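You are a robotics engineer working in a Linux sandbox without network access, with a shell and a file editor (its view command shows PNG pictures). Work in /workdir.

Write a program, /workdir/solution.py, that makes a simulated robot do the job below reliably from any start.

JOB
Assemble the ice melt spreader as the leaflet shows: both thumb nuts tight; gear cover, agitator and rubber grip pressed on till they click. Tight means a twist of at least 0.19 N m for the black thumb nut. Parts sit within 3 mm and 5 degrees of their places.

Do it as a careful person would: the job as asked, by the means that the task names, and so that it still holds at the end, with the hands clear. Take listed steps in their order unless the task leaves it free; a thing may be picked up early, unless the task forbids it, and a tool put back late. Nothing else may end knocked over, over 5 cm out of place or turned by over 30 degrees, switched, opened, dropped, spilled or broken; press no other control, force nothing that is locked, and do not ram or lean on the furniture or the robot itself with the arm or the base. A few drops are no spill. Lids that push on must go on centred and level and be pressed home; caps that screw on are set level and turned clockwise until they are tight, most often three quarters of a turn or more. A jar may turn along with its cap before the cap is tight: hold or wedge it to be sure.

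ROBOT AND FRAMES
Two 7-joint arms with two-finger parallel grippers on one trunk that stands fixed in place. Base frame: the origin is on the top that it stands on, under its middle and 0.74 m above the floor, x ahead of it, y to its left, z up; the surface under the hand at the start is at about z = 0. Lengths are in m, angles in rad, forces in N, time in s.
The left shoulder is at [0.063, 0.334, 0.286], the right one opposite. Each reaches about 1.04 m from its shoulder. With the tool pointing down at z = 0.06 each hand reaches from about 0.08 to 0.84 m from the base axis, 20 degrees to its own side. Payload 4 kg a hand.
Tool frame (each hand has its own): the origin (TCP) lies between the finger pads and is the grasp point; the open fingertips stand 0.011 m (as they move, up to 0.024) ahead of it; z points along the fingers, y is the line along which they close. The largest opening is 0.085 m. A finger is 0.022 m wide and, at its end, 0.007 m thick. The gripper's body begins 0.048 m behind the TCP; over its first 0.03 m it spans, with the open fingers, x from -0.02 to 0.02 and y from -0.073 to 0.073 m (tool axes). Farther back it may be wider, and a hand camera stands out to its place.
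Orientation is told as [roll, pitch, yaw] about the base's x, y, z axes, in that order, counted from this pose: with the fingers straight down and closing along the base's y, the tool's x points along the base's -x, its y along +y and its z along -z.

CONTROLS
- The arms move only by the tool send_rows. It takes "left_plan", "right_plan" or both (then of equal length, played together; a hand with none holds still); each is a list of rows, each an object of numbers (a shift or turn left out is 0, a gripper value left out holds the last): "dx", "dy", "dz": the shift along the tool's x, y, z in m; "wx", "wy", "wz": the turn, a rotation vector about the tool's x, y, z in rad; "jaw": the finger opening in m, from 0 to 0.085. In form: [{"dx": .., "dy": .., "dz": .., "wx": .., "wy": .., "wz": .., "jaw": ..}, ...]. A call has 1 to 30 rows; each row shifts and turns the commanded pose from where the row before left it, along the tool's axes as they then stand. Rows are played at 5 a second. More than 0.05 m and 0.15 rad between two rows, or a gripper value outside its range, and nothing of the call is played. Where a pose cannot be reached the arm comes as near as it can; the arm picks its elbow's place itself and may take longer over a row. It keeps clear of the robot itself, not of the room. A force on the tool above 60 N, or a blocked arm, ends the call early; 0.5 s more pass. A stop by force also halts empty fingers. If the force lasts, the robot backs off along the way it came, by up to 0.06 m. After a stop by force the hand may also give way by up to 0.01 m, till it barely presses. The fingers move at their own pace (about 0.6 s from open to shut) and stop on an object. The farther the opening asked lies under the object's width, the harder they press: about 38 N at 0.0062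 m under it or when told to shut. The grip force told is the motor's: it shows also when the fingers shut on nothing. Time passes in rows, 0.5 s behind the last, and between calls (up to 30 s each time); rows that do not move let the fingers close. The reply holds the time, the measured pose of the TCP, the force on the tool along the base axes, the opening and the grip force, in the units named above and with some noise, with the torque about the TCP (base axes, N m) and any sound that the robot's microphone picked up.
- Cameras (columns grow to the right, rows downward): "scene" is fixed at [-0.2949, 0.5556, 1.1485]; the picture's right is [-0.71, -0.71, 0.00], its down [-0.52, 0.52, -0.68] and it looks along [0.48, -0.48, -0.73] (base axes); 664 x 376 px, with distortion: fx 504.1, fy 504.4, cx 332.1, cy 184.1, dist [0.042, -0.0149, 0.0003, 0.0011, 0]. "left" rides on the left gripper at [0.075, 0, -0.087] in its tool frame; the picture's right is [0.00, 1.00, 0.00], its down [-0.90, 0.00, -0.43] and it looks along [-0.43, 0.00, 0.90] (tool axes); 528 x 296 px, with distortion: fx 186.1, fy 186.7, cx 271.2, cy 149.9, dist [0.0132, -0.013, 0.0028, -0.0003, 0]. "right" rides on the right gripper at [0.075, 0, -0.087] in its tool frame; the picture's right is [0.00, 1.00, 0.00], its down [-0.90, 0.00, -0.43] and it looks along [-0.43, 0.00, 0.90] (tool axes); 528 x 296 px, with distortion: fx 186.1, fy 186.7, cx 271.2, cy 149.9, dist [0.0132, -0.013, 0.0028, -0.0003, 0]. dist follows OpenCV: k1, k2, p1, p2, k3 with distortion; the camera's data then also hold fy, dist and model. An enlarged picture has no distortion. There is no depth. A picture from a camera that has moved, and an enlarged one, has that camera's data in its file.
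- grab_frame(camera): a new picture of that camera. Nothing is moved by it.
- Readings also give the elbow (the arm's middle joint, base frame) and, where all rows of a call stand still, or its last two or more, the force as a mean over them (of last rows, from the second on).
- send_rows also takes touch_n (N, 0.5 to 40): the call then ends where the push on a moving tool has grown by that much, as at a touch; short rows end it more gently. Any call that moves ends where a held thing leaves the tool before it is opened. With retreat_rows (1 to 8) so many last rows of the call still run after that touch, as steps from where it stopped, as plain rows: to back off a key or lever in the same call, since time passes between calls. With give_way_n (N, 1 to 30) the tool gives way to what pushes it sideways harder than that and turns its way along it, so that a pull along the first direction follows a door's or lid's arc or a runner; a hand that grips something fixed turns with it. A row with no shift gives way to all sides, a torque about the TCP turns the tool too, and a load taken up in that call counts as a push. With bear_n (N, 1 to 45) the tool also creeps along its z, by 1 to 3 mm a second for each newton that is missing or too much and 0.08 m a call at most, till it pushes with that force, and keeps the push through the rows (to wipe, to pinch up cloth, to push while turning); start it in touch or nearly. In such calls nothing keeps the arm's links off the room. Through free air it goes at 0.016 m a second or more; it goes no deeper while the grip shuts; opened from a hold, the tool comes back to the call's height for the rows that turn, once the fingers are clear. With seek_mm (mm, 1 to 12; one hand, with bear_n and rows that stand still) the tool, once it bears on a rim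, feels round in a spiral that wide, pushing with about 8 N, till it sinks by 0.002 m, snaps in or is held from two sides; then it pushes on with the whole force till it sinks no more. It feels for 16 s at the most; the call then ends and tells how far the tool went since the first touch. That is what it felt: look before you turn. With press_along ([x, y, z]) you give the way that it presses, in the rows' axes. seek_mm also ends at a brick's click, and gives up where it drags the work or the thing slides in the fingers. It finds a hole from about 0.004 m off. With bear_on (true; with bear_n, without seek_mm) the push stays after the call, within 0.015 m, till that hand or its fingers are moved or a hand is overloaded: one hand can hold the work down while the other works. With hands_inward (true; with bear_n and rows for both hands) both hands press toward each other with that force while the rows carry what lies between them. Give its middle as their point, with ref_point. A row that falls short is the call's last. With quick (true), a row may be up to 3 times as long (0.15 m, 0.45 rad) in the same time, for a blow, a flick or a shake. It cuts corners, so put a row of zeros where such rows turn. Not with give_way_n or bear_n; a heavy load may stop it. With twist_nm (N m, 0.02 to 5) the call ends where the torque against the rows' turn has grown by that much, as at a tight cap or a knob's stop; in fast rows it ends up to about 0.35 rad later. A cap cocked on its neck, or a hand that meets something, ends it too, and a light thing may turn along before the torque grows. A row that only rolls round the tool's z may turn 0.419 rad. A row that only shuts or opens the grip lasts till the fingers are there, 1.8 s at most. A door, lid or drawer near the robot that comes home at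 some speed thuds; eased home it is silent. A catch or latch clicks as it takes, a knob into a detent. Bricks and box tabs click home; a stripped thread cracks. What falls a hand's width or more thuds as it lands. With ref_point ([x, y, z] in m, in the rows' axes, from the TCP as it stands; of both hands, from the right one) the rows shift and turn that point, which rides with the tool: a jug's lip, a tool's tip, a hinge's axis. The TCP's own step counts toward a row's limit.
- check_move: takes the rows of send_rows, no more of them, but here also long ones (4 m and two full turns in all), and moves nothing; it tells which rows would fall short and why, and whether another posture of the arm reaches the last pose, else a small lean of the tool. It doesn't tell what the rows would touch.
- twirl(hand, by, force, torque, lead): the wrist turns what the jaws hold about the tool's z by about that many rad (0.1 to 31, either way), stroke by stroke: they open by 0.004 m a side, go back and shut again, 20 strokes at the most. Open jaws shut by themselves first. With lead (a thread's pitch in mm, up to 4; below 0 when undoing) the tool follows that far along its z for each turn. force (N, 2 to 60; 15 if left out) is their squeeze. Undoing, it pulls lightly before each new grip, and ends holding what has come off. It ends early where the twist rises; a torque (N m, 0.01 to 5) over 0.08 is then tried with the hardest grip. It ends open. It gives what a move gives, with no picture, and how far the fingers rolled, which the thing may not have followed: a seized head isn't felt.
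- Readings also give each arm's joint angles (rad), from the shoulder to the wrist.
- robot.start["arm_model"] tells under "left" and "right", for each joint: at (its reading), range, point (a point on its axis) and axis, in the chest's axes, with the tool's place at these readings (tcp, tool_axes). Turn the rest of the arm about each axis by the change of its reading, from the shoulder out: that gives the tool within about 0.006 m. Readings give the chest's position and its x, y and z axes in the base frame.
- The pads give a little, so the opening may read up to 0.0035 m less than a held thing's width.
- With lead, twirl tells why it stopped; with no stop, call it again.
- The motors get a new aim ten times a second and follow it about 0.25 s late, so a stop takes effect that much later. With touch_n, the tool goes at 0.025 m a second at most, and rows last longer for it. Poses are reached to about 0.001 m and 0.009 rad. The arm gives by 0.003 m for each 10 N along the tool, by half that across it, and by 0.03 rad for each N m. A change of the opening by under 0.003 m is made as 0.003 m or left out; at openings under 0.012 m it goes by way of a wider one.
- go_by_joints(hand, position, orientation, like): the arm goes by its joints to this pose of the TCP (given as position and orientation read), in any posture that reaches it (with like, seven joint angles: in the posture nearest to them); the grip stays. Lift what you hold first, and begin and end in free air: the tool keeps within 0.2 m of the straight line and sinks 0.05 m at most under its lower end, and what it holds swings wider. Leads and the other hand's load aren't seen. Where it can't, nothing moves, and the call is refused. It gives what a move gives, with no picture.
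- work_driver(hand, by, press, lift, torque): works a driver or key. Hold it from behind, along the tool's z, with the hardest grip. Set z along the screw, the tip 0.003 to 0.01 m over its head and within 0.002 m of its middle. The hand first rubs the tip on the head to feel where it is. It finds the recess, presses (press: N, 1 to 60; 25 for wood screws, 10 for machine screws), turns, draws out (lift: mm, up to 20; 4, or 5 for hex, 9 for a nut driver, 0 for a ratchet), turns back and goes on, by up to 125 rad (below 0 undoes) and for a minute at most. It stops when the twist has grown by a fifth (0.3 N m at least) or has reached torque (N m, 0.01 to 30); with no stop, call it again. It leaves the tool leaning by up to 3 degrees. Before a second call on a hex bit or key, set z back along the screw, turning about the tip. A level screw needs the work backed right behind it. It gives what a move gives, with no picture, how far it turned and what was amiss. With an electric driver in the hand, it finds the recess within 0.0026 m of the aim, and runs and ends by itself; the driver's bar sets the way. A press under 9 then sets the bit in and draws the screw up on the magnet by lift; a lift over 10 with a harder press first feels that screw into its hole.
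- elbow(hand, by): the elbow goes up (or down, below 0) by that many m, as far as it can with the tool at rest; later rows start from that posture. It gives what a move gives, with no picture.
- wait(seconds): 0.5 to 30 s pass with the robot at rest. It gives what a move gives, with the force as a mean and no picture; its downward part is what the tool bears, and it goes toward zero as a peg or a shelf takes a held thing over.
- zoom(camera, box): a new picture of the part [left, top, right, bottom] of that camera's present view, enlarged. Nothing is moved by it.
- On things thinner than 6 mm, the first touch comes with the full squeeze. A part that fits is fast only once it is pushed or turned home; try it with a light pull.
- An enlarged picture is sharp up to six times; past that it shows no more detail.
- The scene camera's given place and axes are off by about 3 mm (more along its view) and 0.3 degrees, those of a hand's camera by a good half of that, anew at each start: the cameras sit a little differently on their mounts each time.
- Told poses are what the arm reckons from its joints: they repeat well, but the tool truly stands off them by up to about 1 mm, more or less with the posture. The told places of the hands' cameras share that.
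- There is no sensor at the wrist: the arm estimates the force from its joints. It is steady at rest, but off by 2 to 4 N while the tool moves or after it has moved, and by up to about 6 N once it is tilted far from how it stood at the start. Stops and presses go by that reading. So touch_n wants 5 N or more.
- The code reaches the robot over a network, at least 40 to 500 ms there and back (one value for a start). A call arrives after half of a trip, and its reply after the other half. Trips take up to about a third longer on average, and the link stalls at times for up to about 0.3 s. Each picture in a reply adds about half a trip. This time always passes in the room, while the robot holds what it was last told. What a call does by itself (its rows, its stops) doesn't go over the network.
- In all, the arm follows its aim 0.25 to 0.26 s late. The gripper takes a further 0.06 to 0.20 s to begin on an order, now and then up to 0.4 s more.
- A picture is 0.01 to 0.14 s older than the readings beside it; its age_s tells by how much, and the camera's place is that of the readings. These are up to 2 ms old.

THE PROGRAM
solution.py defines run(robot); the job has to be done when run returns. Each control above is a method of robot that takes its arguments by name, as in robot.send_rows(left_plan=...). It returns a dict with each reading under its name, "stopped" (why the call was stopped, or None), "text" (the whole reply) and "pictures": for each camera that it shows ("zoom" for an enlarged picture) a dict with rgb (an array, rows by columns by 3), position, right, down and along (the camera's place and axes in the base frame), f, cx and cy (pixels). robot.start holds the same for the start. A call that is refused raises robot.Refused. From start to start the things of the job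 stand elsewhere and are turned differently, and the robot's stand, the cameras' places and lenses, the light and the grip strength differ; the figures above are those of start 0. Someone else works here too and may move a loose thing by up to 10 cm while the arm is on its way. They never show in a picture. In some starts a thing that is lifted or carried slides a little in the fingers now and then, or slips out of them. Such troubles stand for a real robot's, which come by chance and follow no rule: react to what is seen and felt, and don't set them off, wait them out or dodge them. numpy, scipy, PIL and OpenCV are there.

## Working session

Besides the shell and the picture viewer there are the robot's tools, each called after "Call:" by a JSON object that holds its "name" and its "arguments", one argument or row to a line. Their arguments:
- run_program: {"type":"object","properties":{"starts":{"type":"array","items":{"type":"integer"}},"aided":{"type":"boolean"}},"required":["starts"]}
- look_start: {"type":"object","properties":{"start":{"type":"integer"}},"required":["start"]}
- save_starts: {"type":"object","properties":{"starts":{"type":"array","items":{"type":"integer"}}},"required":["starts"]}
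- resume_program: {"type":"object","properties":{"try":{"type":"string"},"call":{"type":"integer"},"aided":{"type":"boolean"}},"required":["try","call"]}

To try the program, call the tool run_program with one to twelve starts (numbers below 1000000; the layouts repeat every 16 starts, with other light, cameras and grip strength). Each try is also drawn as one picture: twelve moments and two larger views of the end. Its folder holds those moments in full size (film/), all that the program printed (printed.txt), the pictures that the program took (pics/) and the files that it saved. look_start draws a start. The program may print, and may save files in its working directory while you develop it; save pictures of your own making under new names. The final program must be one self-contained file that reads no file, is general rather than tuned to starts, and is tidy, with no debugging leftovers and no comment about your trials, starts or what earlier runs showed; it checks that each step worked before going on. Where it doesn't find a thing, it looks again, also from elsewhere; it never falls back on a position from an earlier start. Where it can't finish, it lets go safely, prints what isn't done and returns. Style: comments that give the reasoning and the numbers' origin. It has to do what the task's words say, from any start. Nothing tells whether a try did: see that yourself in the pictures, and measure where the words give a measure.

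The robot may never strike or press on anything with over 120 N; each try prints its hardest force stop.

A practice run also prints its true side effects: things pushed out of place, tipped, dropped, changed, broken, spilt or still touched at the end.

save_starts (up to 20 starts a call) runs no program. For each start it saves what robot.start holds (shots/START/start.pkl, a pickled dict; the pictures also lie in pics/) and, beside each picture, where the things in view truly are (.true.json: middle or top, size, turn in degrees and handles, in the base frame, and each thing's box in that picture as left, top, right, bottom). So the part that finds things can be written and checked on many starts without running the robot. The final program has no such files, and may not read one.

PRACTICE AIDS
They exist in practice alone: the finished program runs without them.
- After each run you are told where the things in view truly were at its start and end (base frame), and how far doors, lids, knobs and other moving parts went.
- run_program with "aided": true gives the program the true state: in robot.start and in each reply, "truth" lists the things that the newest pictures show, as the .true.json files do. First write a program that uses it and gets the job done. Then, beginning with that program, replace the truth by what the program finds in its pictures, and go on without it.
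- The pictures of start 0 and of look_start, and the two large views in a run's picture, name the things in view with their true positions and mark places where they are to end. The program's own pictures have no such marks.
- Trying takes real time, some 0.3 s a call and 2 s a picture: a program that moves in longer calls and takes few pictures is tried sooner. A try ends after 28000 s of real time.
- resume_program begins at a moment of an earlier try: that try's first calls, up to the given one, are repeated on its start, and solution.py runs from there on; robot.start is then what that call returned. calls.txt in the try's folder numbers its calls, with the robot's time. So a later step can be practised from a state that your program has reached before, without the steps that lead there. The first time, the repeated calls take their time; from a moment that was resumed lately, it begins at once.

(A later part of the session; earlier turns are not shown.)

```bash
cd /workdir && cat src/f_table.py src/g_search.py
```

```text
# ---------------------------------------------------------------- how each part is taken

PAD = 11 * MM       # half the width of a finger


class Grasp(collections.namedtuple('Grasp', 'pose width cost fits')):
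    """The tool's pose in the part's frame, the width between the fingers, how poor a choice it is,
    and whether the part can be put in with it or only carried."""

    @property
    def opening(self):
        return min(self.width + 18 * MM, WIDE)


def pinch(tilt, width, tips):
    """The tool's pose on a vertical hub at the origin, leaning by tilt degrees about the line along
    which the fingers close, with their lowest corner at the height tips (mm)."""
    T = turn(y=tilt * DEG) @ DOWN
    tip, side = fingertip(width), -np.sign(T[2, 0])
    contact, corner = apply(T, [(side * PAD * abs(np.sin(tilt * DEG)), 0, tip - 5 * MM), (side * PAD, 0, tip)])
    return shift(-contact[0], 0, tips * MM - corner[2]) @ T


def crosswise(tilt, side, width, depth, along, corner=0):
    """The tool's pose across a part that lies with its x axis down. The fingers lean by tilt degrees
    toward the part's -z end and reach depth mm below its axis; their ends lie at z = along mm, or with
    corner = -1 the corner nearer that end does."""
    T = turn(y=(90 + tilt) * DEG) @ turn(z=np.pi * (side < 0))
    ends = apply(T, [(side * PAD, 0, fingertip(width)), (-side * PAD, 0, fingertip(width))])
    at = ends[0] if corner else (ends[:, 0].max(), 0, ends[ends[:, 0].argmax(), 2] if abs(tilt) > 20 else ends[:, 2].mean())
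    return shift(*(np.array([depth, 0, along]) * MM - at)) @ T


class Loose(Thing):
    """A thing that stands loose on the table. It has this colour, and it looks the same again after a
    turn by period degrees (0: after any turn)."""

    # How far a fit may move it from the guess: it stands level, on a table known to a millimetre.
    freedom = (3 * MM, 3 * MM, 0.7 * MM, 0.004, 0.004, 0.1)
    plain = 0.72        # the share of its edges that tells it from anything else on the table

    def __init__(self, name, shape, colour, period):
        super().__init__(name, shape)
        self.colour, self.period, self.lost = colour, period * DEG, True
        self.mark = self.outline        # the points that enclose what has its colour

    def lose(self, T=None):
        """It has to be looked for anew. Its last pose, or T, tells where to begin."""
        self.lost, self.pose = True, self.pose if T is None else T

    def rests(self):
        """The ways in which it may lie on the table, as poses at the origin."""
        return [np.eye(4)]

    def spins(self, rest):
        """Headings to try for it, so close that none of its points moves by over 8 mm between two."""
        period = self.period if lean(rest) < 0.1 else 2 * np.pi
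        return np.linspace(0, period, 1 + int(period / min(8 * MM / self.radius, 15 * DEG)), endpoint=False)

    def fit_frame(self, T):
        return shift(*self.centre(T))


class Body(Loose):
    pushed = False

    def grasps(self):
        """It can be pushed over the table by the gearbox's flat sides."""
        return [Grasp(shift(x * MM) @ turn(z=yaw) @ pinch(tilt, 68 * MM, 38), 68 * MM, abs(tilt) / 15 + abs(x) / 20, False)
                for x in (-6, 0, 6) for yaw in (0, np.pi) for tilt in (0, 12, -12, 24, -24)]


class Part(Loose):
    """A part that stands on the table and is taken from above by a round hub.

    seat is its pose in the body's frame. width is the hub's, tips the fingertips' height on the part,
    and guides the heights above its seat at which it meets a shaft, post or rim (all in millimetres)."""

    stands = True
    tilts = (0, 15, -15, 30, -30, 45, -45)

    def __init__(self, name, shape, colour, period, seat, width, tips, guides, clicks=False, on_spindle=False):
        super().__init__(name, shape, colour, period)
        self.seat, self.clicks, self.on_spindle = seat, clicks, on_spindle
        self.width, self.tips, self.guides = width * MM, tips, np.array(guides) * MM
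        self.fitted = None      # its pose in the body's frame once it is in
        self.clicked = False

    def is_on(self):
        """Whether it is so far on that it is only to be set right, since pulling might lift the body."""
        height = np.inf if self.fitted is None else self.fitted[2, 3] - self.seat[2, 3]
        return self.clicked or height < (self.guides[-1] - 1.5 * MM if self.clicks else 5 * MM)

    def usable(self, hold):
        """Whether it can be put in while it has this pose in the tool frame."""
        return True

    def grasps(self):
        return [Grasp(turn(z=yaw) @ pinch(tilt, self.width, self.tips), self.width, abs(tilt) / 15, True)
                for tilt in self.tilts for yaw in np.arange(24) * 15 * DEG]

    def seats(self):
        """The poses in the body's frame that all count as its seat."""
        return [self.seat @ turn(z=a) for a in np.arange(0, 2 * np.pi - 1e-6, self.period or 15 * DEG)]

    def lying(self, T):
        """Its pose when it rests on the bare table, at the place and heading of T."""
        return upright(*T[:2, 3], heading(T))

    def squeezed(self, direction, width):
        """Its shape between fingers that close along this direction and stand so far apart."""
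        return self.shape


class Cover(Part):
    """Its boss twists in the fingers at the first touch, and the skirt fits within a degree only. So it
    is taken across its flat sides, by a hand that leans out of the spindle's way."""

    def grasps(self):
        sides = [Grasp(shift(x * MM) @ turn(z=yaw) @ pinch(tilt, 68 * MM, 9), 68 * MM, abs(x - 5) / 15 + abs(tilt) / 40, True)
                 for x in (-9, -3, 3, 9, 15, 21) for yaw in (0, np.pi) for tilt in (12, -12, 20, -20, 28, -28, 36, -36)]
        return sides + [grasp._replace(cost=grasp.cost + 5) for grasp in super().grasps()]


class Nut(Part):
    """The wrist can turn it only if the fingers stand along its axis."""

    plain = 0.62        # its knurled rim is no clean edge

    def grasps(self):
        return [grasp._replace(fits=grasp.cost == 0) for grasp in super().grasps()]

    def is_on(self):
        return self.fitted is not None and self.fitted[2, 3] - self.seat[2, 3] < self.guides[0] + 2 * MM

    def usable(self, hold):
        return lean(hold @ DOWN) < 4 * DEG and norm(hold[:2, 3]) < 2.5 * MM


class Hopper(Part):
    """It is wider than the jaws open, so they pinch the wall of its rim."""

    def grasps(self):
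        return [Grasp(turn(z=yaw) @ shift(y=side * 60.5 * MM) @ pinch(tilt, self.width, self.tips), self.width, abs(tilt) / 15, True)
                for tilt in self.tilts[:5] for side in (-1, 1) for yaw in np.arange(24) * 15 * DEG]


class Crank(Part):
    """It is taken by the flat sides of its arm: anywhere else the hand would meet the body's posts."""

    freedom = (3 * MM, 3 * MM, 1.5 * MM, 0.05, 0.05, 0.1)
    stands = False

    def __init__(self, *arguments):
        super().__init__(*arguments)
        self.mark = self.outline[self.outline[:, 2] > 68 * MM]      # only its knob is red

    def rests(self):
        return [self.lying(turn(y=90 * DEG)), shift(z=50 * MM) @ turn(y=90 * DEG)]

    def lying(self, T):
        """Out of its rest it lies on its gear and its knob, and its axle rises by 21 degrees."""
        return upright(*T[:2, 3], np.arctan2(T[1, 2], T[0, 2]), 18.5 * MM) @ turn(y=69 * DEG)

    def grasps(self):
        # With side 1 the camera looks down on the gear. The pad's corner stays 3 mm off the fork.
        found = [Grasp(crosswise(tilt, side, self.width, 14, 58.5, -1), self.width, abs(tilt - 20) / 15 + 1.5 * (side < 0), True)
                 for tilt in (0, 10, 20, 30, 40) for side in (1, -1)]
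        # Just to move it, the round sleeve on its axle allows the hand to lean any way.
        return found + [Grasp(turn(z=roll * DEG) @ crosswise(tilt, side, self.width, 10, 37), self.width,
                              1 + abs(tilt - 20) / 20 + abs(roll) / 20, False)
                        for tilt in (-25, -10, 5, 20, 35, 50) for side in (1, -1) for roll in (0, -18, 18, -35, 35)]


class Grip(Part):
    """It lies on its side (its x axis down) and has to stand, so the tool leans halfway at both ends."""

    freedom = (3 * MM, 3 * MM, 0.7 * MM, 0.01, 0.01, 0.1)
    stands = False

    def rests(self):
        return [self.lying(turn(y=90 * DEG))]

    def lying(self, T):
        return upright(*T[:2, 3], np.arctan2(T[1, 2], T[0, 2]), 14.5 * MM) @ turn(y=90 * DEG)

    def squeezed(self, direction, width):
        """The hollow rubber goes oval over its whole length."""
        return Group([(self.shape, pose(np.eye(3) - (1 - width / (29.4 * MM)) * np.outer(direction, direction)))])

    def grasps(self):
        return [Grasp(turn(z=roll * DEG) @ crosswise(tilt, side, self.width, 5.5 if roll else 11.5, along), self.width,
                      abs(tilt - 45) / 20 + (60 - along) / 30 + abs(roll) / 15 + 0.5 * (side < 0), tilt > 20 and along > 40)
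                for tilt in (45, 35, 55, 25, 10, -10, -30) for along in (60, 45, 28) for side in (1, -1)
                for roll in (0, -15, 15)]


def part_list():
    """The parts in the leaflet's order."""

    def at(z, xy=(0, 0)):
        return shift(xy[0] * MM, xy[1] * MM, z * MM)

    return [
        Part('gear spindle', spindle_shape(), 'plain', 30, at(25.2), 8, 92, [9.8]),
        Crank('gear crank', crank_shape(), 'red', 360, at(50, (15.25, 0)) @ turn(y=90 * DEG), 14.5, 0, [8]),
        Cover('gear cover', cover_shape(), 'plain', 360, at(50), 22, 27.8, [68.5, 6], clicks=True, on_spindle=True),
        Part('spinner disc', spinner_shape(), 'orange', 90, at(86), 20, 12.5, [56.5], on_spindle=True),
        Part('hopper deck', deck_shape(), 'plain', 180, at(110), 57, 6.5, [32, 12], on_spindle=True),
        *[Nut('black thumb nut', nut_shape(), 'plain', 0, at(114, stud), 25, 3, [8]) for stud in STUDS],
        Part('flow disc', flow_disc_shape(), 'yellow', 180, at(114), 16.6, 8, [28], on_spindle=True),
        Part('agitator', agitator_shape(), 'red', 180, at(133), 16.8, 9, [9], clicks=True, on_spindle=True),
        Grip('rubber grip', grip_shape(), 'plain', 0, at(28, GRIP_POST), 28, 0, [83], clicks=True),
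        Hopper('hopper', hopper_shape(), 'blue', 0, at(114), 3, 65, [13]),
        Part('lump sieve', sieve_shape(), 'mesh', 30, at(172), 16, 9, [22]),
    ]


# ---------------------------------------------------------------- finding things on the table

# Colours as log(red / green), log(blue / green) and log(green), each less the table's own value, which
# takes out a camera's cast and gain. Black, grey and white count as one, since shading mixes them up.
COLOURS = {'table': [(0, 0, 0.1), (0, 0, -0.5)], 'wood': [(0.13, -0.09, -0.25)], 'blue': [(-0.42, 0.6, -0.9)],
           'yellow': [(0.17, -0.75, -0.1)], 'orange': [(0.52, -0.26, -0.3)], 'red': [(0.8, 0, -0.9)],
           'plain': [(-0.02, 0.08, -1.2), (-0.05, 0.16, -0.5), (-0.03, 0.14, 0.1)]}


def colour_masks(view, table):
    """For each colour the pixels that have it. table holds points that mostly show the bare top."""
    logs = np.log(view.rgb.astype(np.float32) + 8)
    tint = logs[..., [0, 2, 1]] - logs[..., [1, 1, 1]] * (1, 1, 0)
    x, y = np.round(view.project(table[view.clear(table)])).astype(int).T
    tint -= np.median(tint[y, x], axis=0) if len(x) else 0
    distances = [np.min([np.linalg.norm((tint - sample) * (1, 1, 0.2), axis=2) for sample in samples], axis=0)
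                 for samples in COLOURS.values()]
    nearest = np.argmin(distances, axis=0)
    masks = {name: np.uint8(nearest == i) for i, name in enumerate(COLOURS)}
    # Where blue blends into the table's beige, the pixels look grey.
    masks['plain'][cv2.dilate(masks['blue'], np.ones((5, 5))) > 0] = 0
    # The sieve's ribs are too thin to show a colour, but they are darker than the gaps between them.
    masks['mesh'] = np.uint8(cv2.morphologyEx(logs[..., 1], cv2.MORPH_BLACKHAT, np.ones((9, 9))) > 0.3)
    return masks


def hull(pixels):
    return cv2.convexHull(np.float32(pixels))


def centroid(outline):
    moments = cv2.moments(outline)
    return np.array([moments['m10'], moments['m01']]) / max(moments['m00'], 1e-6)


def patches(mask):
    """The convex outlines of a mask's patches; small gaps are closed, as those between a sieve's ribs."""
    count, labels, stats, _ = cv2.connectedComponentsWithStats(cv2.morphologyEx(mask, cv2.MORPH_CLOSE, np.ones((3, 3))))
    corners = np.array([(0.5, 0), (-0.5, 0), (0, 0.5), (0, -0.5)])[:, None]
    return [hull(np.vstack(np.argwhere(labels == i)[:, ::-1] + corners)) for i in range(1, count) if stats[i, 4] > 12]


def placings(view, patch, thing, mark):
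    """Poses in which the thing's mark would cover this patch, with the shares of overlap, the best first."""
    found, area = [], cv2.contourArea(patch)
    for rest in thing.rests():
        for angle in thing.spins(rest):
            T = turn(z=angle) @ rest
            middle = apply(T, mark).mean(0)
            spot = view.on_level(centroid(patch), middle[2])[0]
            T = shift(*spot - middle) @ T
            outline = hull(view.project(apply(T, mark)))
            if not 0.25 < area / cv2.contourArea(outline) < 4:
                break
            T = shift(*spot - view.on_level(centroid(outline), middle[2])[0]) @ T
            outline = outline + np.float32(centroid(patch) - centroid(outline))
            common = cv2.intersectConvexConvex(outline, patch)[0]
            found.append((common / (area + cv2.contourArea(outline) - common), T))
    found.sort(key=FIRST, reverse=True)
    # A small mark tells nothing of the heading, so all poses that do nearly as well are kept.
    return [entry for entry in found if entry[0] > max(0.4, found[0][0] - (0.12 if mark is thing.outline else 1))]


class Table:
    """The two hands, and the things that they have found."""

    def __init__(self, robot):
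        self.robot, self.room = robot, Room()
        self.hands = [Hand(robot, name, self.room) for name in ('left', 'right')]
        self.hands[0].other, self.hands[1].other = self.hands[::-1]
        self.body, self.parts = Body('spreader body', body_shape(), 'blue', 360), part_list()
        self.holder, self.rest = Loose('spindle holder', holder_shape(), 'wood', 90), Loose('crank rest', rest_shape(), 'wood', 360)
        self.leaflet, self.trunk = Thing('spreader leaflet', leaflet_shape(), 20 * MM), Thing('trunk', trunk_shape(), 10 * MM)
        self.trunk.pose = np.eye(4)
        self.room.things += [self.body, *self.parts, self.holder, self.rest, self.leaflet, self.trunk]

    def mounted(self):
        return [part for part in self.parts if part.fitted is not None]

    def assembly(self, without=None):
        return Group([(self.body.shape, np.eye(4))] + [(p.shape, p.fitted) for p in self.mounted() if p is not without])

    def set_body(self, T):
        self.body.pose = T
        for part in self.mounted():
            part.pose = T @ part.fitted

    def known(self):
        return [thing for thing in self.room.things if thing.pose is not None and not getattr(thing, 'lost', False)]

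    def around(self, thing, point):
        """The other things that may hide what lies at this point."""
        return [(other.shape, other.pose) for other in self.known()
                if other is not thing and norm(other.centre() - point) < other.radius + 0.15]

    def top(self, grow=0.0):
        """Points on the table's top, which is 1.3 m wide and 0.86 m deep, before and beside the leaflet."""
        points = [(x, y, 0) for x in np.arange(-0.68 - grow, 0.05 + grow, 0.03) for y in np.arange(-0.6 - grow, 0.61 + grow, 0.03)]
        return apply(self.leaflet.pose, [p for p in points if p[0] < -0.1 or abs(p[1]) > 0.23])

    def find_leaflet(self):
        """The leaflet is the one tall thing on the table and stands at its far edge, before the wall."""
        shape = self.leaflet.shape
        face = np.array([(-95 + 143 * s, y, 3 + 261 * s) for s in np.linspace(0.05, 0.95, 12) for y in range(-195, 196, 26)]) * MM
        guesses = [turn(z=angle * DEG) @ shift(x, y) for angle in range(-72, 73, 4)
                   for x in np.arange(0.3, 0.9, 0.125) for y in np.arange(-0.5, 0.51, 0.125)]
        for attempt in range(3):
            views = [hand.look() for hand in self.hands] + [View(self.hands[0].call('grab_frame', camera='scene')['pictures']['scene'])]
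            found = []
            for _, T in sweep(views, shape, guesses, grid(0.09, 0.015), 0.015, keep=15):
                spins = [spun(T, angle * DEG, T[:3, 3]) for angle in range(-2, 3)]
                score, T = sweep(views, shape, spins, grid(0.016, 0.004), 0.004)[0]
                # Planks and table edges also make long lines, but only print has edges in all directions.
                busy = [0.0]
                for view in views:
                    x, y = np.round(view.project(apply(T, face)[view.clear(apply(T, face))])).astype(int).T
                    busy += list(view.slopes(0.015 / view.pixel(T[:3, 3]))[:, y, x].min(0))
                found.append((score * min(1, np.percentile(busy, 30) / 0.035), T))
            score, T = max(found, key=FIRST)
            say(f'leaflet {score:.2f}', against(self.leaflet, T))  # DEV
            if score > 0.36 - 0.03 * attempt:
                self.leaflet.pose, self.room.wall = T, T @ shift(0.12)
                return
            # Up and toward its own shoulder a hand meets nothing, and it sees more of the table.
            for hand in self.hands:
                hand.move(shift(*0.06 * (unit((hand.arm.shoulder - hand.tool[:3, 3]) * (1, 1, 0)) + UP)) @ hand.aim)
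        raise Trouble('the leaflet is not to be seen')

    def missing(self):
        """The things that are to be looked for, the largest first: they may hold or mimic smaller ones."""
        return sorted([thing for thing in self.room.things if getattr(thing, 'lost', False)], key=lambda thing: -thing.radius)

    def confirm(self, hand, thing, guesses):
        """Tries the guesses on an enlarged picture, and takes the thing as found if one of them fits."""
        shape = self.assembly() if thing is self.body else thing.shape
        others = self.around(thing, thing.centre(guesses[0]))
        if hand.camera(hand.tool, hand.width).clear(apply(guesses[0], thing.outline), others).mean() < 0.5:
            return
        views = [hand.look(np.vstack([apply(T, thing.outline) for T in guesses]), 10 * MM)]
        found = sweep(views, shape, guesses, grid(12 * MM, 2 * MM), 2 * MM, others, 5)
        share, T = best_fit(views, shape, [T for _, T in found], thing.freedom, thing.fit_frame, others, 4 * MM)
        # The fit may have caught on edges next to the right ones, so its surroundings are tried too.
        if 0.4 < share < 0.85:
            spins = np.arange(-6, 7) * 1.5 * MM / thing.radius
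            share, T = locate(views, shape, T, thing.freedom, thing.fit_frame, 9 * MM, spins, others)
        note('find ' + thing.name, share, T, T, views, shape, others)  # DEV
        (say if share > 0.55 else log)(f'  {thing.name.split()[-1]} {share:.2f}', against(thing, T))  # DEV
        if share > thing.plain:
            thing.pose, thing.lost = T, False
            if thing is self.body:
                self.set_body(T)

    def scan(self, hand):
        """Looks for the missing things where the hand's camera shows patches of their colours."""
        if not hand.calibrated and not hand.held:
            hand.calibrate()
        view = hand.look()
        note('scan', 0, np.eye(4), np.eye(4), [view], Shape(), [])  # DEV
        seen = {colour: patches(mask) for colour, mask in colour_masks(view, self.top()).items() if colour != 'table'}
        spindle, top = self.parts[0], hull(self.top()[:, :2])
        for thing in self.missing():
            taken = [hull(view.project(apply(other.pose, other.outline))) for other in self.known()
                     if (other is not self.rest or thing.colour != 'red') and view.clear(other.centre()[None])[0]]
            free = [patch for patch in seen[thing.colour]
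                    if all(cv2.pointPolygonTest(outline, centroid(patch), False) < 0 for outline in taken)]
            options = []
            for found in filter(None, (placings(view, patch, thing, thing.mark) for patch in free)):
                spot = apply(found[0][1], thing.mark).mean(0)
                if cv2.pointPolygonTest(top, spot[:2], True) > -0.1 and norm(spot - view.eye) < 0.7 \
                        and view.clear(spot[None], [(self.leaflet.shape, self.leaflet.pose)])[0]:
                    options.append((found[0][0], [T for _, T in found]))
            for _, guesses in sorted(options, key=FIRST, reverse=True)[:3]:
                if thing.lost:
                    self.confirm(hand, thing, guesses)
        # The spindle's steel mirrors the table, so it is looked for in its holder.
        if spindle.lost and not self.holder.lost and view.clear(self.holder.centre()[None])[0]:
            self.confirm(hand, spindle, [self.holder.pose @ upright(0, 0, angle * DEG, 5 * MM) for angle in range(0, 30, 5)])

    def covered(self, hand, T, points):
        """Which points the hand's camera would see well, with the tool at T."""
        camera = hand.camera(T, hand.width, hand.load())
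        near = np.linalg.norm((points - camera.eye)[:, :2], axis=1) < 0.8 * camera.eye[2]
        return near & camera.inside(camera.project(points), 25) & camera.clear(points)

    def search(self, wanted, near):
        """Looks from place to place till the wanted things are found, first around the point near."""
        points = self.top()
        interest = 1 / (1 + (np.linalg.norm(points - near, axis=1) / (0.15 if len(wanted) < 3 else 0.6)) ** 2)
        for hand in self.hands:
            seen = self.covered(hand, hand.tool, points)
            if interest[seen].sum() > 0.1 * interest.sum() and hand.tool[2, 3] > 0.2 and any(thing.lost for thing in wanted):
                self.scan(hand)
                interest[seen] *= 0.25
        places = []
        for hand, spot, yaw in itertools.product(self.hands, grid(0.6, 0.12) + (0.39, 0, 0.3), np.arange(4) * np.pi / 2):
            T = shift(*spot) @ turn(z=yaw) @ DOWN
            q = hand.arm.solve(T, 0.3) if any(thing.lost for thing in wanted) else None
            if q is not None and hand.clearance(q, hand.width, load=hand.held and (hand.held, hand.hold)) > 0.04:
                places.append((hand, T, q, self.covered(hand, T, points)))
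        for _ in range(10):
            if not places or not any(thing.lost for thing in wanted):
                break
            # A hand that holds a part is left at rest if the other one can do as well.
            worth = [interest[seen].sum() / (4 + norm(q - hand.q) + strain(hand, q) + 6 * bool(hand.held)) for hand, _, q, seen in places]
            hand, T, _, seen = places.pop(int(np.argmax(worth)))
            try:
                hand.travel(T)
            except Trouble:
                continue
            log('lookout', hand.name, f1(T[:3, 3], n=0), f'{heading(T @ DOWN) / DEG:.0f}')  # DEV
            self.scan(hand)
            interest[seen] *= 0.25

    def find(self, things):
        """Makes sure that these things are found. If one stays missing, another may have been taken for it."""
        for thing, doubt in itertools.product(things, (False, True)):
            if thing.lost:
                near = apply(self.leaflet.pose, (-0.35, 0, 0)) if thing.pose is None else thing.centre()
                for other in self.parts if doubt else []:
                    other.lost |= other.fitted is None and all(hand.held is not other for hand in self.hands)
                # The spindle is found by its holder, and the crank's rest may have been moved along with it.
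                self.holder.lost |= thing is self.parts[0]
                self.rest.lost |= thing is self.parts[1]
                self.search([thing], near * (1, 1, 0))
            if thing.lost and doubt:
                raise Trouble(f'the {thing.name} is not to be found')
```

```bash
cd /workdir && cat src/h_plan.py dev/hooks.py
```

```text
# ---------------------------------------------------------------- choosing hands and grasps

HOVER = 0.09        # the hand's height over a grasp when it takes its first close look
EASY, AWKWARD = 2.5, 3.5        # costs of a plan; a hand that leans by 30 degrees costs 2


class Planner(Table):
    """Finds the ways in which the parts can be moved without the hands touching anything else."""

    def __init__(self, robot):
        super().__init__(robot)
        self.passages = {}
        self.mishaps = collections.Counter()        # by hand and part; a hand that has failed costs more

    def over_seat(self, part, seat):
        """How far above its seat a part hangs clear of all that stands under it."""
        own, below = apply(seat, part.outline), self.assembly(part).outline()
        near = cdist(below[:, :2], own[:, :2]).min(1) < 20 * MM
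        return max(below[near, 2].max() - own[:, 2].min(), part.guides[0]) + 12 * MM

    def passage(self, hand, T, height, jaw, skip):
        """A cost for going down to the tool pose T from this height above it; infinite without room."""
        key = (hand, skip, round(height, 3), (np.round(T, 4) + 0.0).tobytes())
        if key not in self.passages:
            q = hand.arm.solve(T, 0.2)
            room = -1 if q is None else hand.line_clearance([raised(T, height), T], jaw, [skip])
            self.passages[key] = np.inf if room < 0 else strain(hand, q) + max(0.0, 1 - room / 0.008)
        return self.passages[key]

    def take_cost(self, hand, part, T, grasp):
        return self.passage(hand, T @ grasp.pose, HOVER, grasp.opening, part)

    def best_seat(self, hand, part, grasp):
        """Of the part's equal seats, the one that the hand reaches best with this grasp, and its cost."""
        height = self.over_seat(part, part.seat) + 5 * MM
        return min(((self.passage(hand, self.body.pose @ seat @ grasp.pose, height, grasp.width + 6 * MM, part), seat)
                    for seat in part.seats()), key=FIRST)

    def can_twirl(self, hand, nut):
        """Whether the hand's camera has room to swing all round while the nut is screwed down."""
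        over = self.body.pose @ nut.seat @ pinch(0, nut.width, nut.tips)
        postures = [hand.arm.solve(over @ turn(z=angle * DEG)) for angle in range(0, 360, 20)]
        return all(q is None or hand.clearance(q, 0.04, [nut], avoid=hand.other.shoulder) > 0 for q in postures)

    def plan(self, part, T, limit=np.inf):
        """The cost, the hand and the grasp with which the part goes best to its seat, from the pose T if given."""
        best = (limit, None, None)
        hands = [hand for hand in self.hands if not isinstance(part, Nut) or self.can_twirl(hand, part)]
        for grasp, hand in itertools.product(sorted(part.grasps(), key=lambda grasp: grasp.cost), hands):
            cost = grasp.cost + self.mishaps[hand, part]
            if cost < best[0] and grasp.fits:
                cost += 0 if T is None else 0.5 * self.take_cost(hand, part, T, grasp)
                if cost < best[0]:
                    best = min(best, (cost + self.best_seat(hand, part, grasp)[0], hand, grasp), key=FIRST)
        return best

    def free_spots(self, part):
        """Empty places on the table between the things on it, first those that both hands reach well."""
        known = [thing for thing in self.room.things if thing.pose is not None]
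        table = hull([thing.centre()[:2] for thing in known] + [point[:2] for point in self.top(-0.1)])
        spots = []
        for x, y, _ in grid(0.36, 0.04) + (0.4, 0, 0):
            others = [thing for thing in known if thing is not part]
            room = min(thing.shape.distance(apply(inv(thing.pose), [(x, y, 0.01), (x, y, 0.1)])).min() for thing in others)
            if room > part.radius + 0.012 and cv2.pointPolygonTest(table, (x, y), False) > 0:
                spots.append((np.hypot(x - 0.4, y) - 3 * min(room - part.radius, 0.05), np.array([x, y, 0])))
        return [spot for _, spot in sorted(spots, key=FIRST)]

    def put_downs(self, part, takes):
        """For each free spot, the ways (cost, hand, grasp, pose) to put the part down there after these takes."""
        lying = part.lying(part.pose)
        for spot in self.free_spots(part)[:25] if takes else []:
            options = []
            for angle in np.arange(12) * 30 * DEG:
                T = shift(*spot) @ turn(z=angle) @ shift(*-part.centre(lying) * (1, 1, 0)) @ lying
                options.append((*min(((c + self.take_cost(h, part, T, g), h, g) for c, h, g in takes), key=FIRST), T))
            yield sorted([option for option in options if option[0] < np.inf], key=FIRST)

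    def detour(self, part, limit):
        """A hand, a grasp and a place to put the part down, from where it goes in at a cost below limit."""
        takes = [(grasp.cost + self.mishaps[hand, part] + self.take_cost(hand, part, part.pose, grasp), hand, grasp)
                 for grasp in part.grasps() for hand in self.hands]
        for options in self.put_downs(part, sorted([take for take in takes if take[0] < np.inf], key=FIRST)[:6]):
            for _, hand, grasp, T in options[:12 if part.period or not part.stands else 1]:
                if self.plan(part, T, limit)[1]:
                    return hand, grasp, T
        return None

    def hardest(self, T, limit):
        """The highest cost of putting any part in, if the bare body stood at T."""
        home, poses, worst = self.body.pose, [part.pose for part in self.parts], 0
        self.body.pose = T
        self.passages.clear()
        for part in self.parts:
            worst = max(worst, self.plan(part, None, limit)[0]) if worst < limit else worst
            part.fitted, part.pose = part.seat, T @ part.seat
        for part, before in zip(self.parts, poses):
            part.fitted, part.pose = None, before
        self.body.pose = home
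        self.passages.clear()
        return worst

    def better_stand(self):
        """A hand, a grasp and a pose to push the bare body to, if it stands so close to an arm that a
        part is awkward to put in. The smallest push that helps is taken."""
        body, others = self.body, [thing for thing in self.known() if thing is not self.body]
        cost = self.hardest(body.pose, 9)
        if cost < AWKWARD:
            return None
        takes = [(grasp.cost + self.passage(hand, body.pose @ grasp.pose, HOVER, grasp.opening, None), hand, grasp)
                 for grasp in body.grasps() for hand in self.hands]
        pushes = itertools.product(grid(45 * MM, 15 * MM), np.array([0, -25, 25, -50, 50]) * DEG)
        best = None
        for offset, angle in sorted(pushes, key=lambda push: norm(push[0]) + 0.03 * abs(push[1])):
            T = shift(*offset) @ spun(body.pose, angle, body.centre())
            swept = np.vstack([apply(between(body.pose, T, share), body.outline) for share in (0.3, 0.6, 1)])
            if cost > EASY and min(thing.shape.distance(apply(inv(thing.pose), swept)).min() for thing in others) > 10 * MM:
                effort, hand, grasp = min(((c + self.take_cost(h, body, T, g), h, g) for c, h, g in takes), key=FIRST)
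                found = self.hardest(T, cost - 0.5) if effort < np.inf else cost
                if found < cost - 0.5:
                    cost, best = found, (hand, grasp, T)
        say('stand', cost, best and (best[0].name, f1((best[2] - body.pose)[:2, 3]), wrap(heading(best[2]) - heading(body.pose)) / DEG))  # DEV
        return best


import pickle, os, time, traceback
LOG = open('log.txt', 'w')
STATE = dict(calls=0, pics=0, truth={}, notes=0)
def say(*a):
    print(*a, file=LOG, flush=True)
def log(*a):
    print(*a, file=LOG, flush=True)
def f1(v, k=1/MM, n=1):
    return ' '.join(('%.' + str(n) + 'f') % (x * k) for x in np.ravel(v))
def trace(hand, control, arguments, reply):
    STATE['calls'] += 1; snapshot()
    if (control in ('zoom', 'grab_frame') or control == 'wait' and arguments['seconds'] == 0.5) and len(reply.get('heard', '')) == 0: return
    if control in ('zoom', 'grab_frame'): return print(f"  [{STATE['calls']}] picture heard {reply['heard']}", file=LOG, flush=True)
    opts = {k: (np.round(v, 2).tolist() if isinstance(v, list) else v) for k, v in arguments.items() if not k.endswith('_plan') and k not in ('position', 'orientation', 'like', 'hand')}
    extra = {k: v for k, v in reply.items() if not k.startswith(('left_', 'right_', 'chest', 'left joints', 'right joints', 'stopped')) and k not in ('t', 'text', 'pictures', 'truth', 'stopped')}
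    print(f"  [{STATE['calls']}] t{reply['t']:.0f} {hand.name[0]} {control} {opts or ''} p {f1(hand.tool[:3,3])} F {f1(hand.force,1,0)} Tz {reply[hand.name+'_torque'][2]:.2f} w {hand.width/MM:.1f} {str(reply['stopped'] or '').split('; the commanded')[0].replace('the force on the tool changed by as much as was asked', 'TOUCH')} {extra or ''}", file=LOG, flush=True)
def keep(view, picture):
    STATE['pics'] += 1
    view.number = STATE['pics']
def note(label, share, T, before, views, shape, others, point=(0, 0, 0), axes=np.eye(4)):
    STATE['notes'] += 1
    d = (apply(T, point) - apply(before, point)) @ axes[:3, :3]; r = rotvec(T @ inv(before)) @ axes[:3, :3]
    print(f"n{STATE['notes']} {label} s{share:.2f} d {f1(d)} r {f1(r, 1/DEG)}", file=LOG, flush=True)
    vs = [dict(rgb=cv2.imencode('.png', v.rgb)[1], pose=v.pose, f=v.f, centre=v.centre, screens=[(pack(s), t) for s, t in v.screens]) for v in views]
    pickle.dump(dict(label=label, T=T, before=before, views=vs, shape=pack(shape), others=[(pack(s), t) for s, t in others], axes=axes), open(f"n{STATE['notes']}.pkl", 'wb'))
def pack(s):
    if isinstance(s, Group): return [(pack(m), T) for m, T, _ in s.members]
    return {k: v for k, v in s.__dict__.items() if 'tags' not in k}
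def truth_pose(t):
    x, y, z = t['centre']; yaw = t['yaw'] * DEG; n = t['name']
    if n == 'spreader body': return upright(x, y, yaw) @ shift(.026)
    if n == 'gear cover': return upright(x, y, yaw) @ shift(-.0075)
    if n == 'gear spindle': return upright(x, y, yaw, .005)
    if n == 'rubber grip': return upright(x, y, yaw, .0145) @ turn(y=90 * DEG) @ shift(0, 0, -.045)
    if n == 'gear crank': return upright(x, y, yaw, z) @ turn(y=(90 - t['tilt']) * DEG) @ shift(-.0115, 0, -.046)
    if n == 'spreader leaflet': return upright(x, y, yaw + 90 * DEG)
    return upright(x, y, yaw)
def seed(bench, truth):
    truth = list(truth)
    for thing in bench.room.things:
        for t in truth:
            if t['name'] == thing.name and thing.pose is None:
                thing.pose = truth_pose(t); thing.lost = False; truth.remove(t); break
    L = bench.leaflet.pose
    if L is not None:
        bench.room.wall = L @ shift(.12)
def load_truth(robot):
    """the layouts repeat, so the saved starts tell where things are"""
    import json, glob
    n = int(STATE.get('layout', -1))
    if 'truth' in robot.start: STATE['truth0'] = list(robot.start['truth'])
    else: return
    body = [t for t in STATE['truth0'] if t['name'] == 'spreader leaflet'][0]
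    for f in glob.glob('/workdir/shots/*/pics/*.true.json'):
        ts = json.load(open(f))['things']
        if any(t['name'] == body['name'] and t['centre'] == body['centre'] for t in ts): STATE['truth0'] += ts
def against(thing, T):
    """error against the start truth, if there is any"""
    ts = [t for t in STATE.get('truth0', []) if t['name'] == thing.name]
    if not ts: return f1(thing.centre(T), n=0) + ' yaw %.0f' % (heading(T) / DEG)
    G = min(map(truth_pose, ts), key=lambda G: norm(thing.centre(G) - thing.centre(T)))
    r = rotvec(T @ inv(G)); p = getattr(thing, 'period', 2 * np.pi)
    a = wrap(r[2], p) if p else (np.arccos(np.clip(T[:3, 2] @ G[:3, 2], -1, 1)))
    return 'err ' + f1(thing.centre(T) - thing.centre(G), n=0) + ' yaw %.0f' % (a / DEG)
def stuck(h, wanted):
    load = h.held and (h.held, h.hold)
    say('STUCK start %.1f goal %.1f' % tuple(h.clearance(q, h.width, load=load) / MM for q in (h.q, wanted[0])), 'spots', len(h.other.retreats([q for q in wanted if q is not None])), f1(h.q, 1, 2), '|', f1(wanted[0], 1, 2), '|', f1(h.other.q, 1, 2))
def snapshot():
    b = STATE.get('bench')
    if b is None: return
    if 'states' not in STATE:
        STATE['states'] = open('states.pkl', 'wb'); pickle.dump({k: v for k, v in b.robot.start.items()}, STATE['states'])
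    s = dict(call=STATE['calls'], wall=b.room.wall, things=[(t.pose, getattr(t, 'fitted', None), t.margin) for t in b.room.things],
             hands=[(h.mount, h.held and b.parts.index(h.held), h.hold) for h in b.hands],
             more=dict(busy=b.hands.index(b.busy), pushed=b.body.pushed, lost=[getattr(t, 'lost', None) for t in b.room.things], clicked=[p.clicked for p in b.parts],
                       hands=[(h.first_hold, h.grasp and tuple(h.grasp), h.jaw) for h in b.hands]))
    pickle.dump(s, STATE['states']); STATE['states'].flush()
class Shim:
    def __init__(self, robot, start): self._r, self.start = robot, start
    def __getattr__(self, k): return getattr(self._r, k)
def restore(robot, run, call=None):
    if call is None:    # the last call that had ended by now
        import re
        call = max(int(m[1]) for m in re.finditer(r'\[(\d+)\] t(\d+) ', open(f'/workdir/runs/{run}/log.txt').read()) if int(m[2]) <= round(robot.start['t']))
    f = open(f'/workdir/runs/{run}/states.pkl', 'rb'); start = pickle.load(f); last = None
    while True:
        try: s = pickle.load(f)
        except EOFError: break
        last = s
        if s['call'] > call: break
    b = Bench(Shim(robot, start)); b.room.wall = last['wall']
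    for t, (T, fitted, margin) in zip(b.room.things, last['things']):
        t.pose, t.margin, t.lost = T, margin, T is None
        if isinstance(t, Part): t.fitted = fitted
    r = robot.wait(seconds=0.5)
    for h, (mount, held, hold) in zip(b.hands, last['hands']):
        h.note(r); h.calibrated = True; h.mount, h.held, h.hold, h.aim, h.jaw = mount, None if held is None else b.parts[held], hold, h.tool, h.width
        if h.held: h.first_hold, h.grasp, h.jaw, b.busy = hold, Grasp(inv(hold), h.held.width, 0, True), max(h.width - 0.009, 0), h; h.note(r)
    m = last.get('more')
    if m:
        b.busy, b.body.pushed = b.hands[m['busy']], m['pushed']
        for t, lost in zip(b.room.things, m['lost']): t.lost = lost
        for p, c in zip(b.parts, m['clicked']): p.clicked = c
        for h, (fh, g, jaw) in zip(b.hands, m['hands']): h.first_hold, h.grasp, h.jaw = fh, g and Grasp(*g), jaw
    else:
        for p in b.parts: p.clicked = p.clicks and p.fitted is not None
    if b.parts[1].fitted is not None: b.parts[0].set_shape(spindle_shape(teeth=False))
    STATE['calls'] = call + 1; STATE['bench'] = b
    return b
def aim_camera(hand, point, azimuth, elevation, distance, roll=0.0):
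    """tool pose whose camera looks at point"""
    d = -np.array([np.cos(azimuth) * np.cos(elevation), np.sin(azimuth) * np.cos(elevation), np.sin(elevation)])
    out = []
    for up in (1, -1):
        x = unit(np.cross(d, UP)) * up; y = np.cross(d, x)
        C = pose(np.c_[x, y, d], np.array(point) - d * distance) @ turn(x=roll)
        out.append(C @ inv(hand.mount))
    return out
def side_views(b, hand, point, azimuths, elevation, distance, border, shape, T, label='side'):
    views = []
    for a in azimuths:
        for G in [G for r in (0, 0.3, -0.3) for G in aim_camera(hand, point, a * DEG, elevation * DEG, distance, r)]:
            q = hand.arm.solve(G, 0.15)
            if q is None or hand.clearance(q, hand.width) < 0.015: continue
            try: hand.travel(G)
            except Trouble as e: continue
            views.append(hand.look(point, border)); break
    note(label, 0, T, T, views, shape, ())
    say(label, len(views), 'views')
def brief(r):
    return {k: v for k, v in r.items() if not k.startswith(('left_', 'right_', 'chest')) and k not in ('text', 'pictures', 'truth')}
def dropped(hand, part, reply):
    b = STATE.get('bench')
    say('DROPPED', part.name, 'at', f1(part.centre(), n=0), 'from body', f1(apply(inv(b.body.pose), part.centre()), n=0), [f.name for f in traceback.extract_stack()[-7:-2]])
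    for c in ('scene', hand.name):
        hand.robot.wait(seconds=1); STATE['calls'] += 2
        for t in hand.robot.grab_frame(camera=c).get('truth', []):
            if t['name'] == part.name: say('  LANDED', c, f1(t['centre'], n=0), 'tilt', t.get('tilt'), 'yaw', t['yaw'])
```

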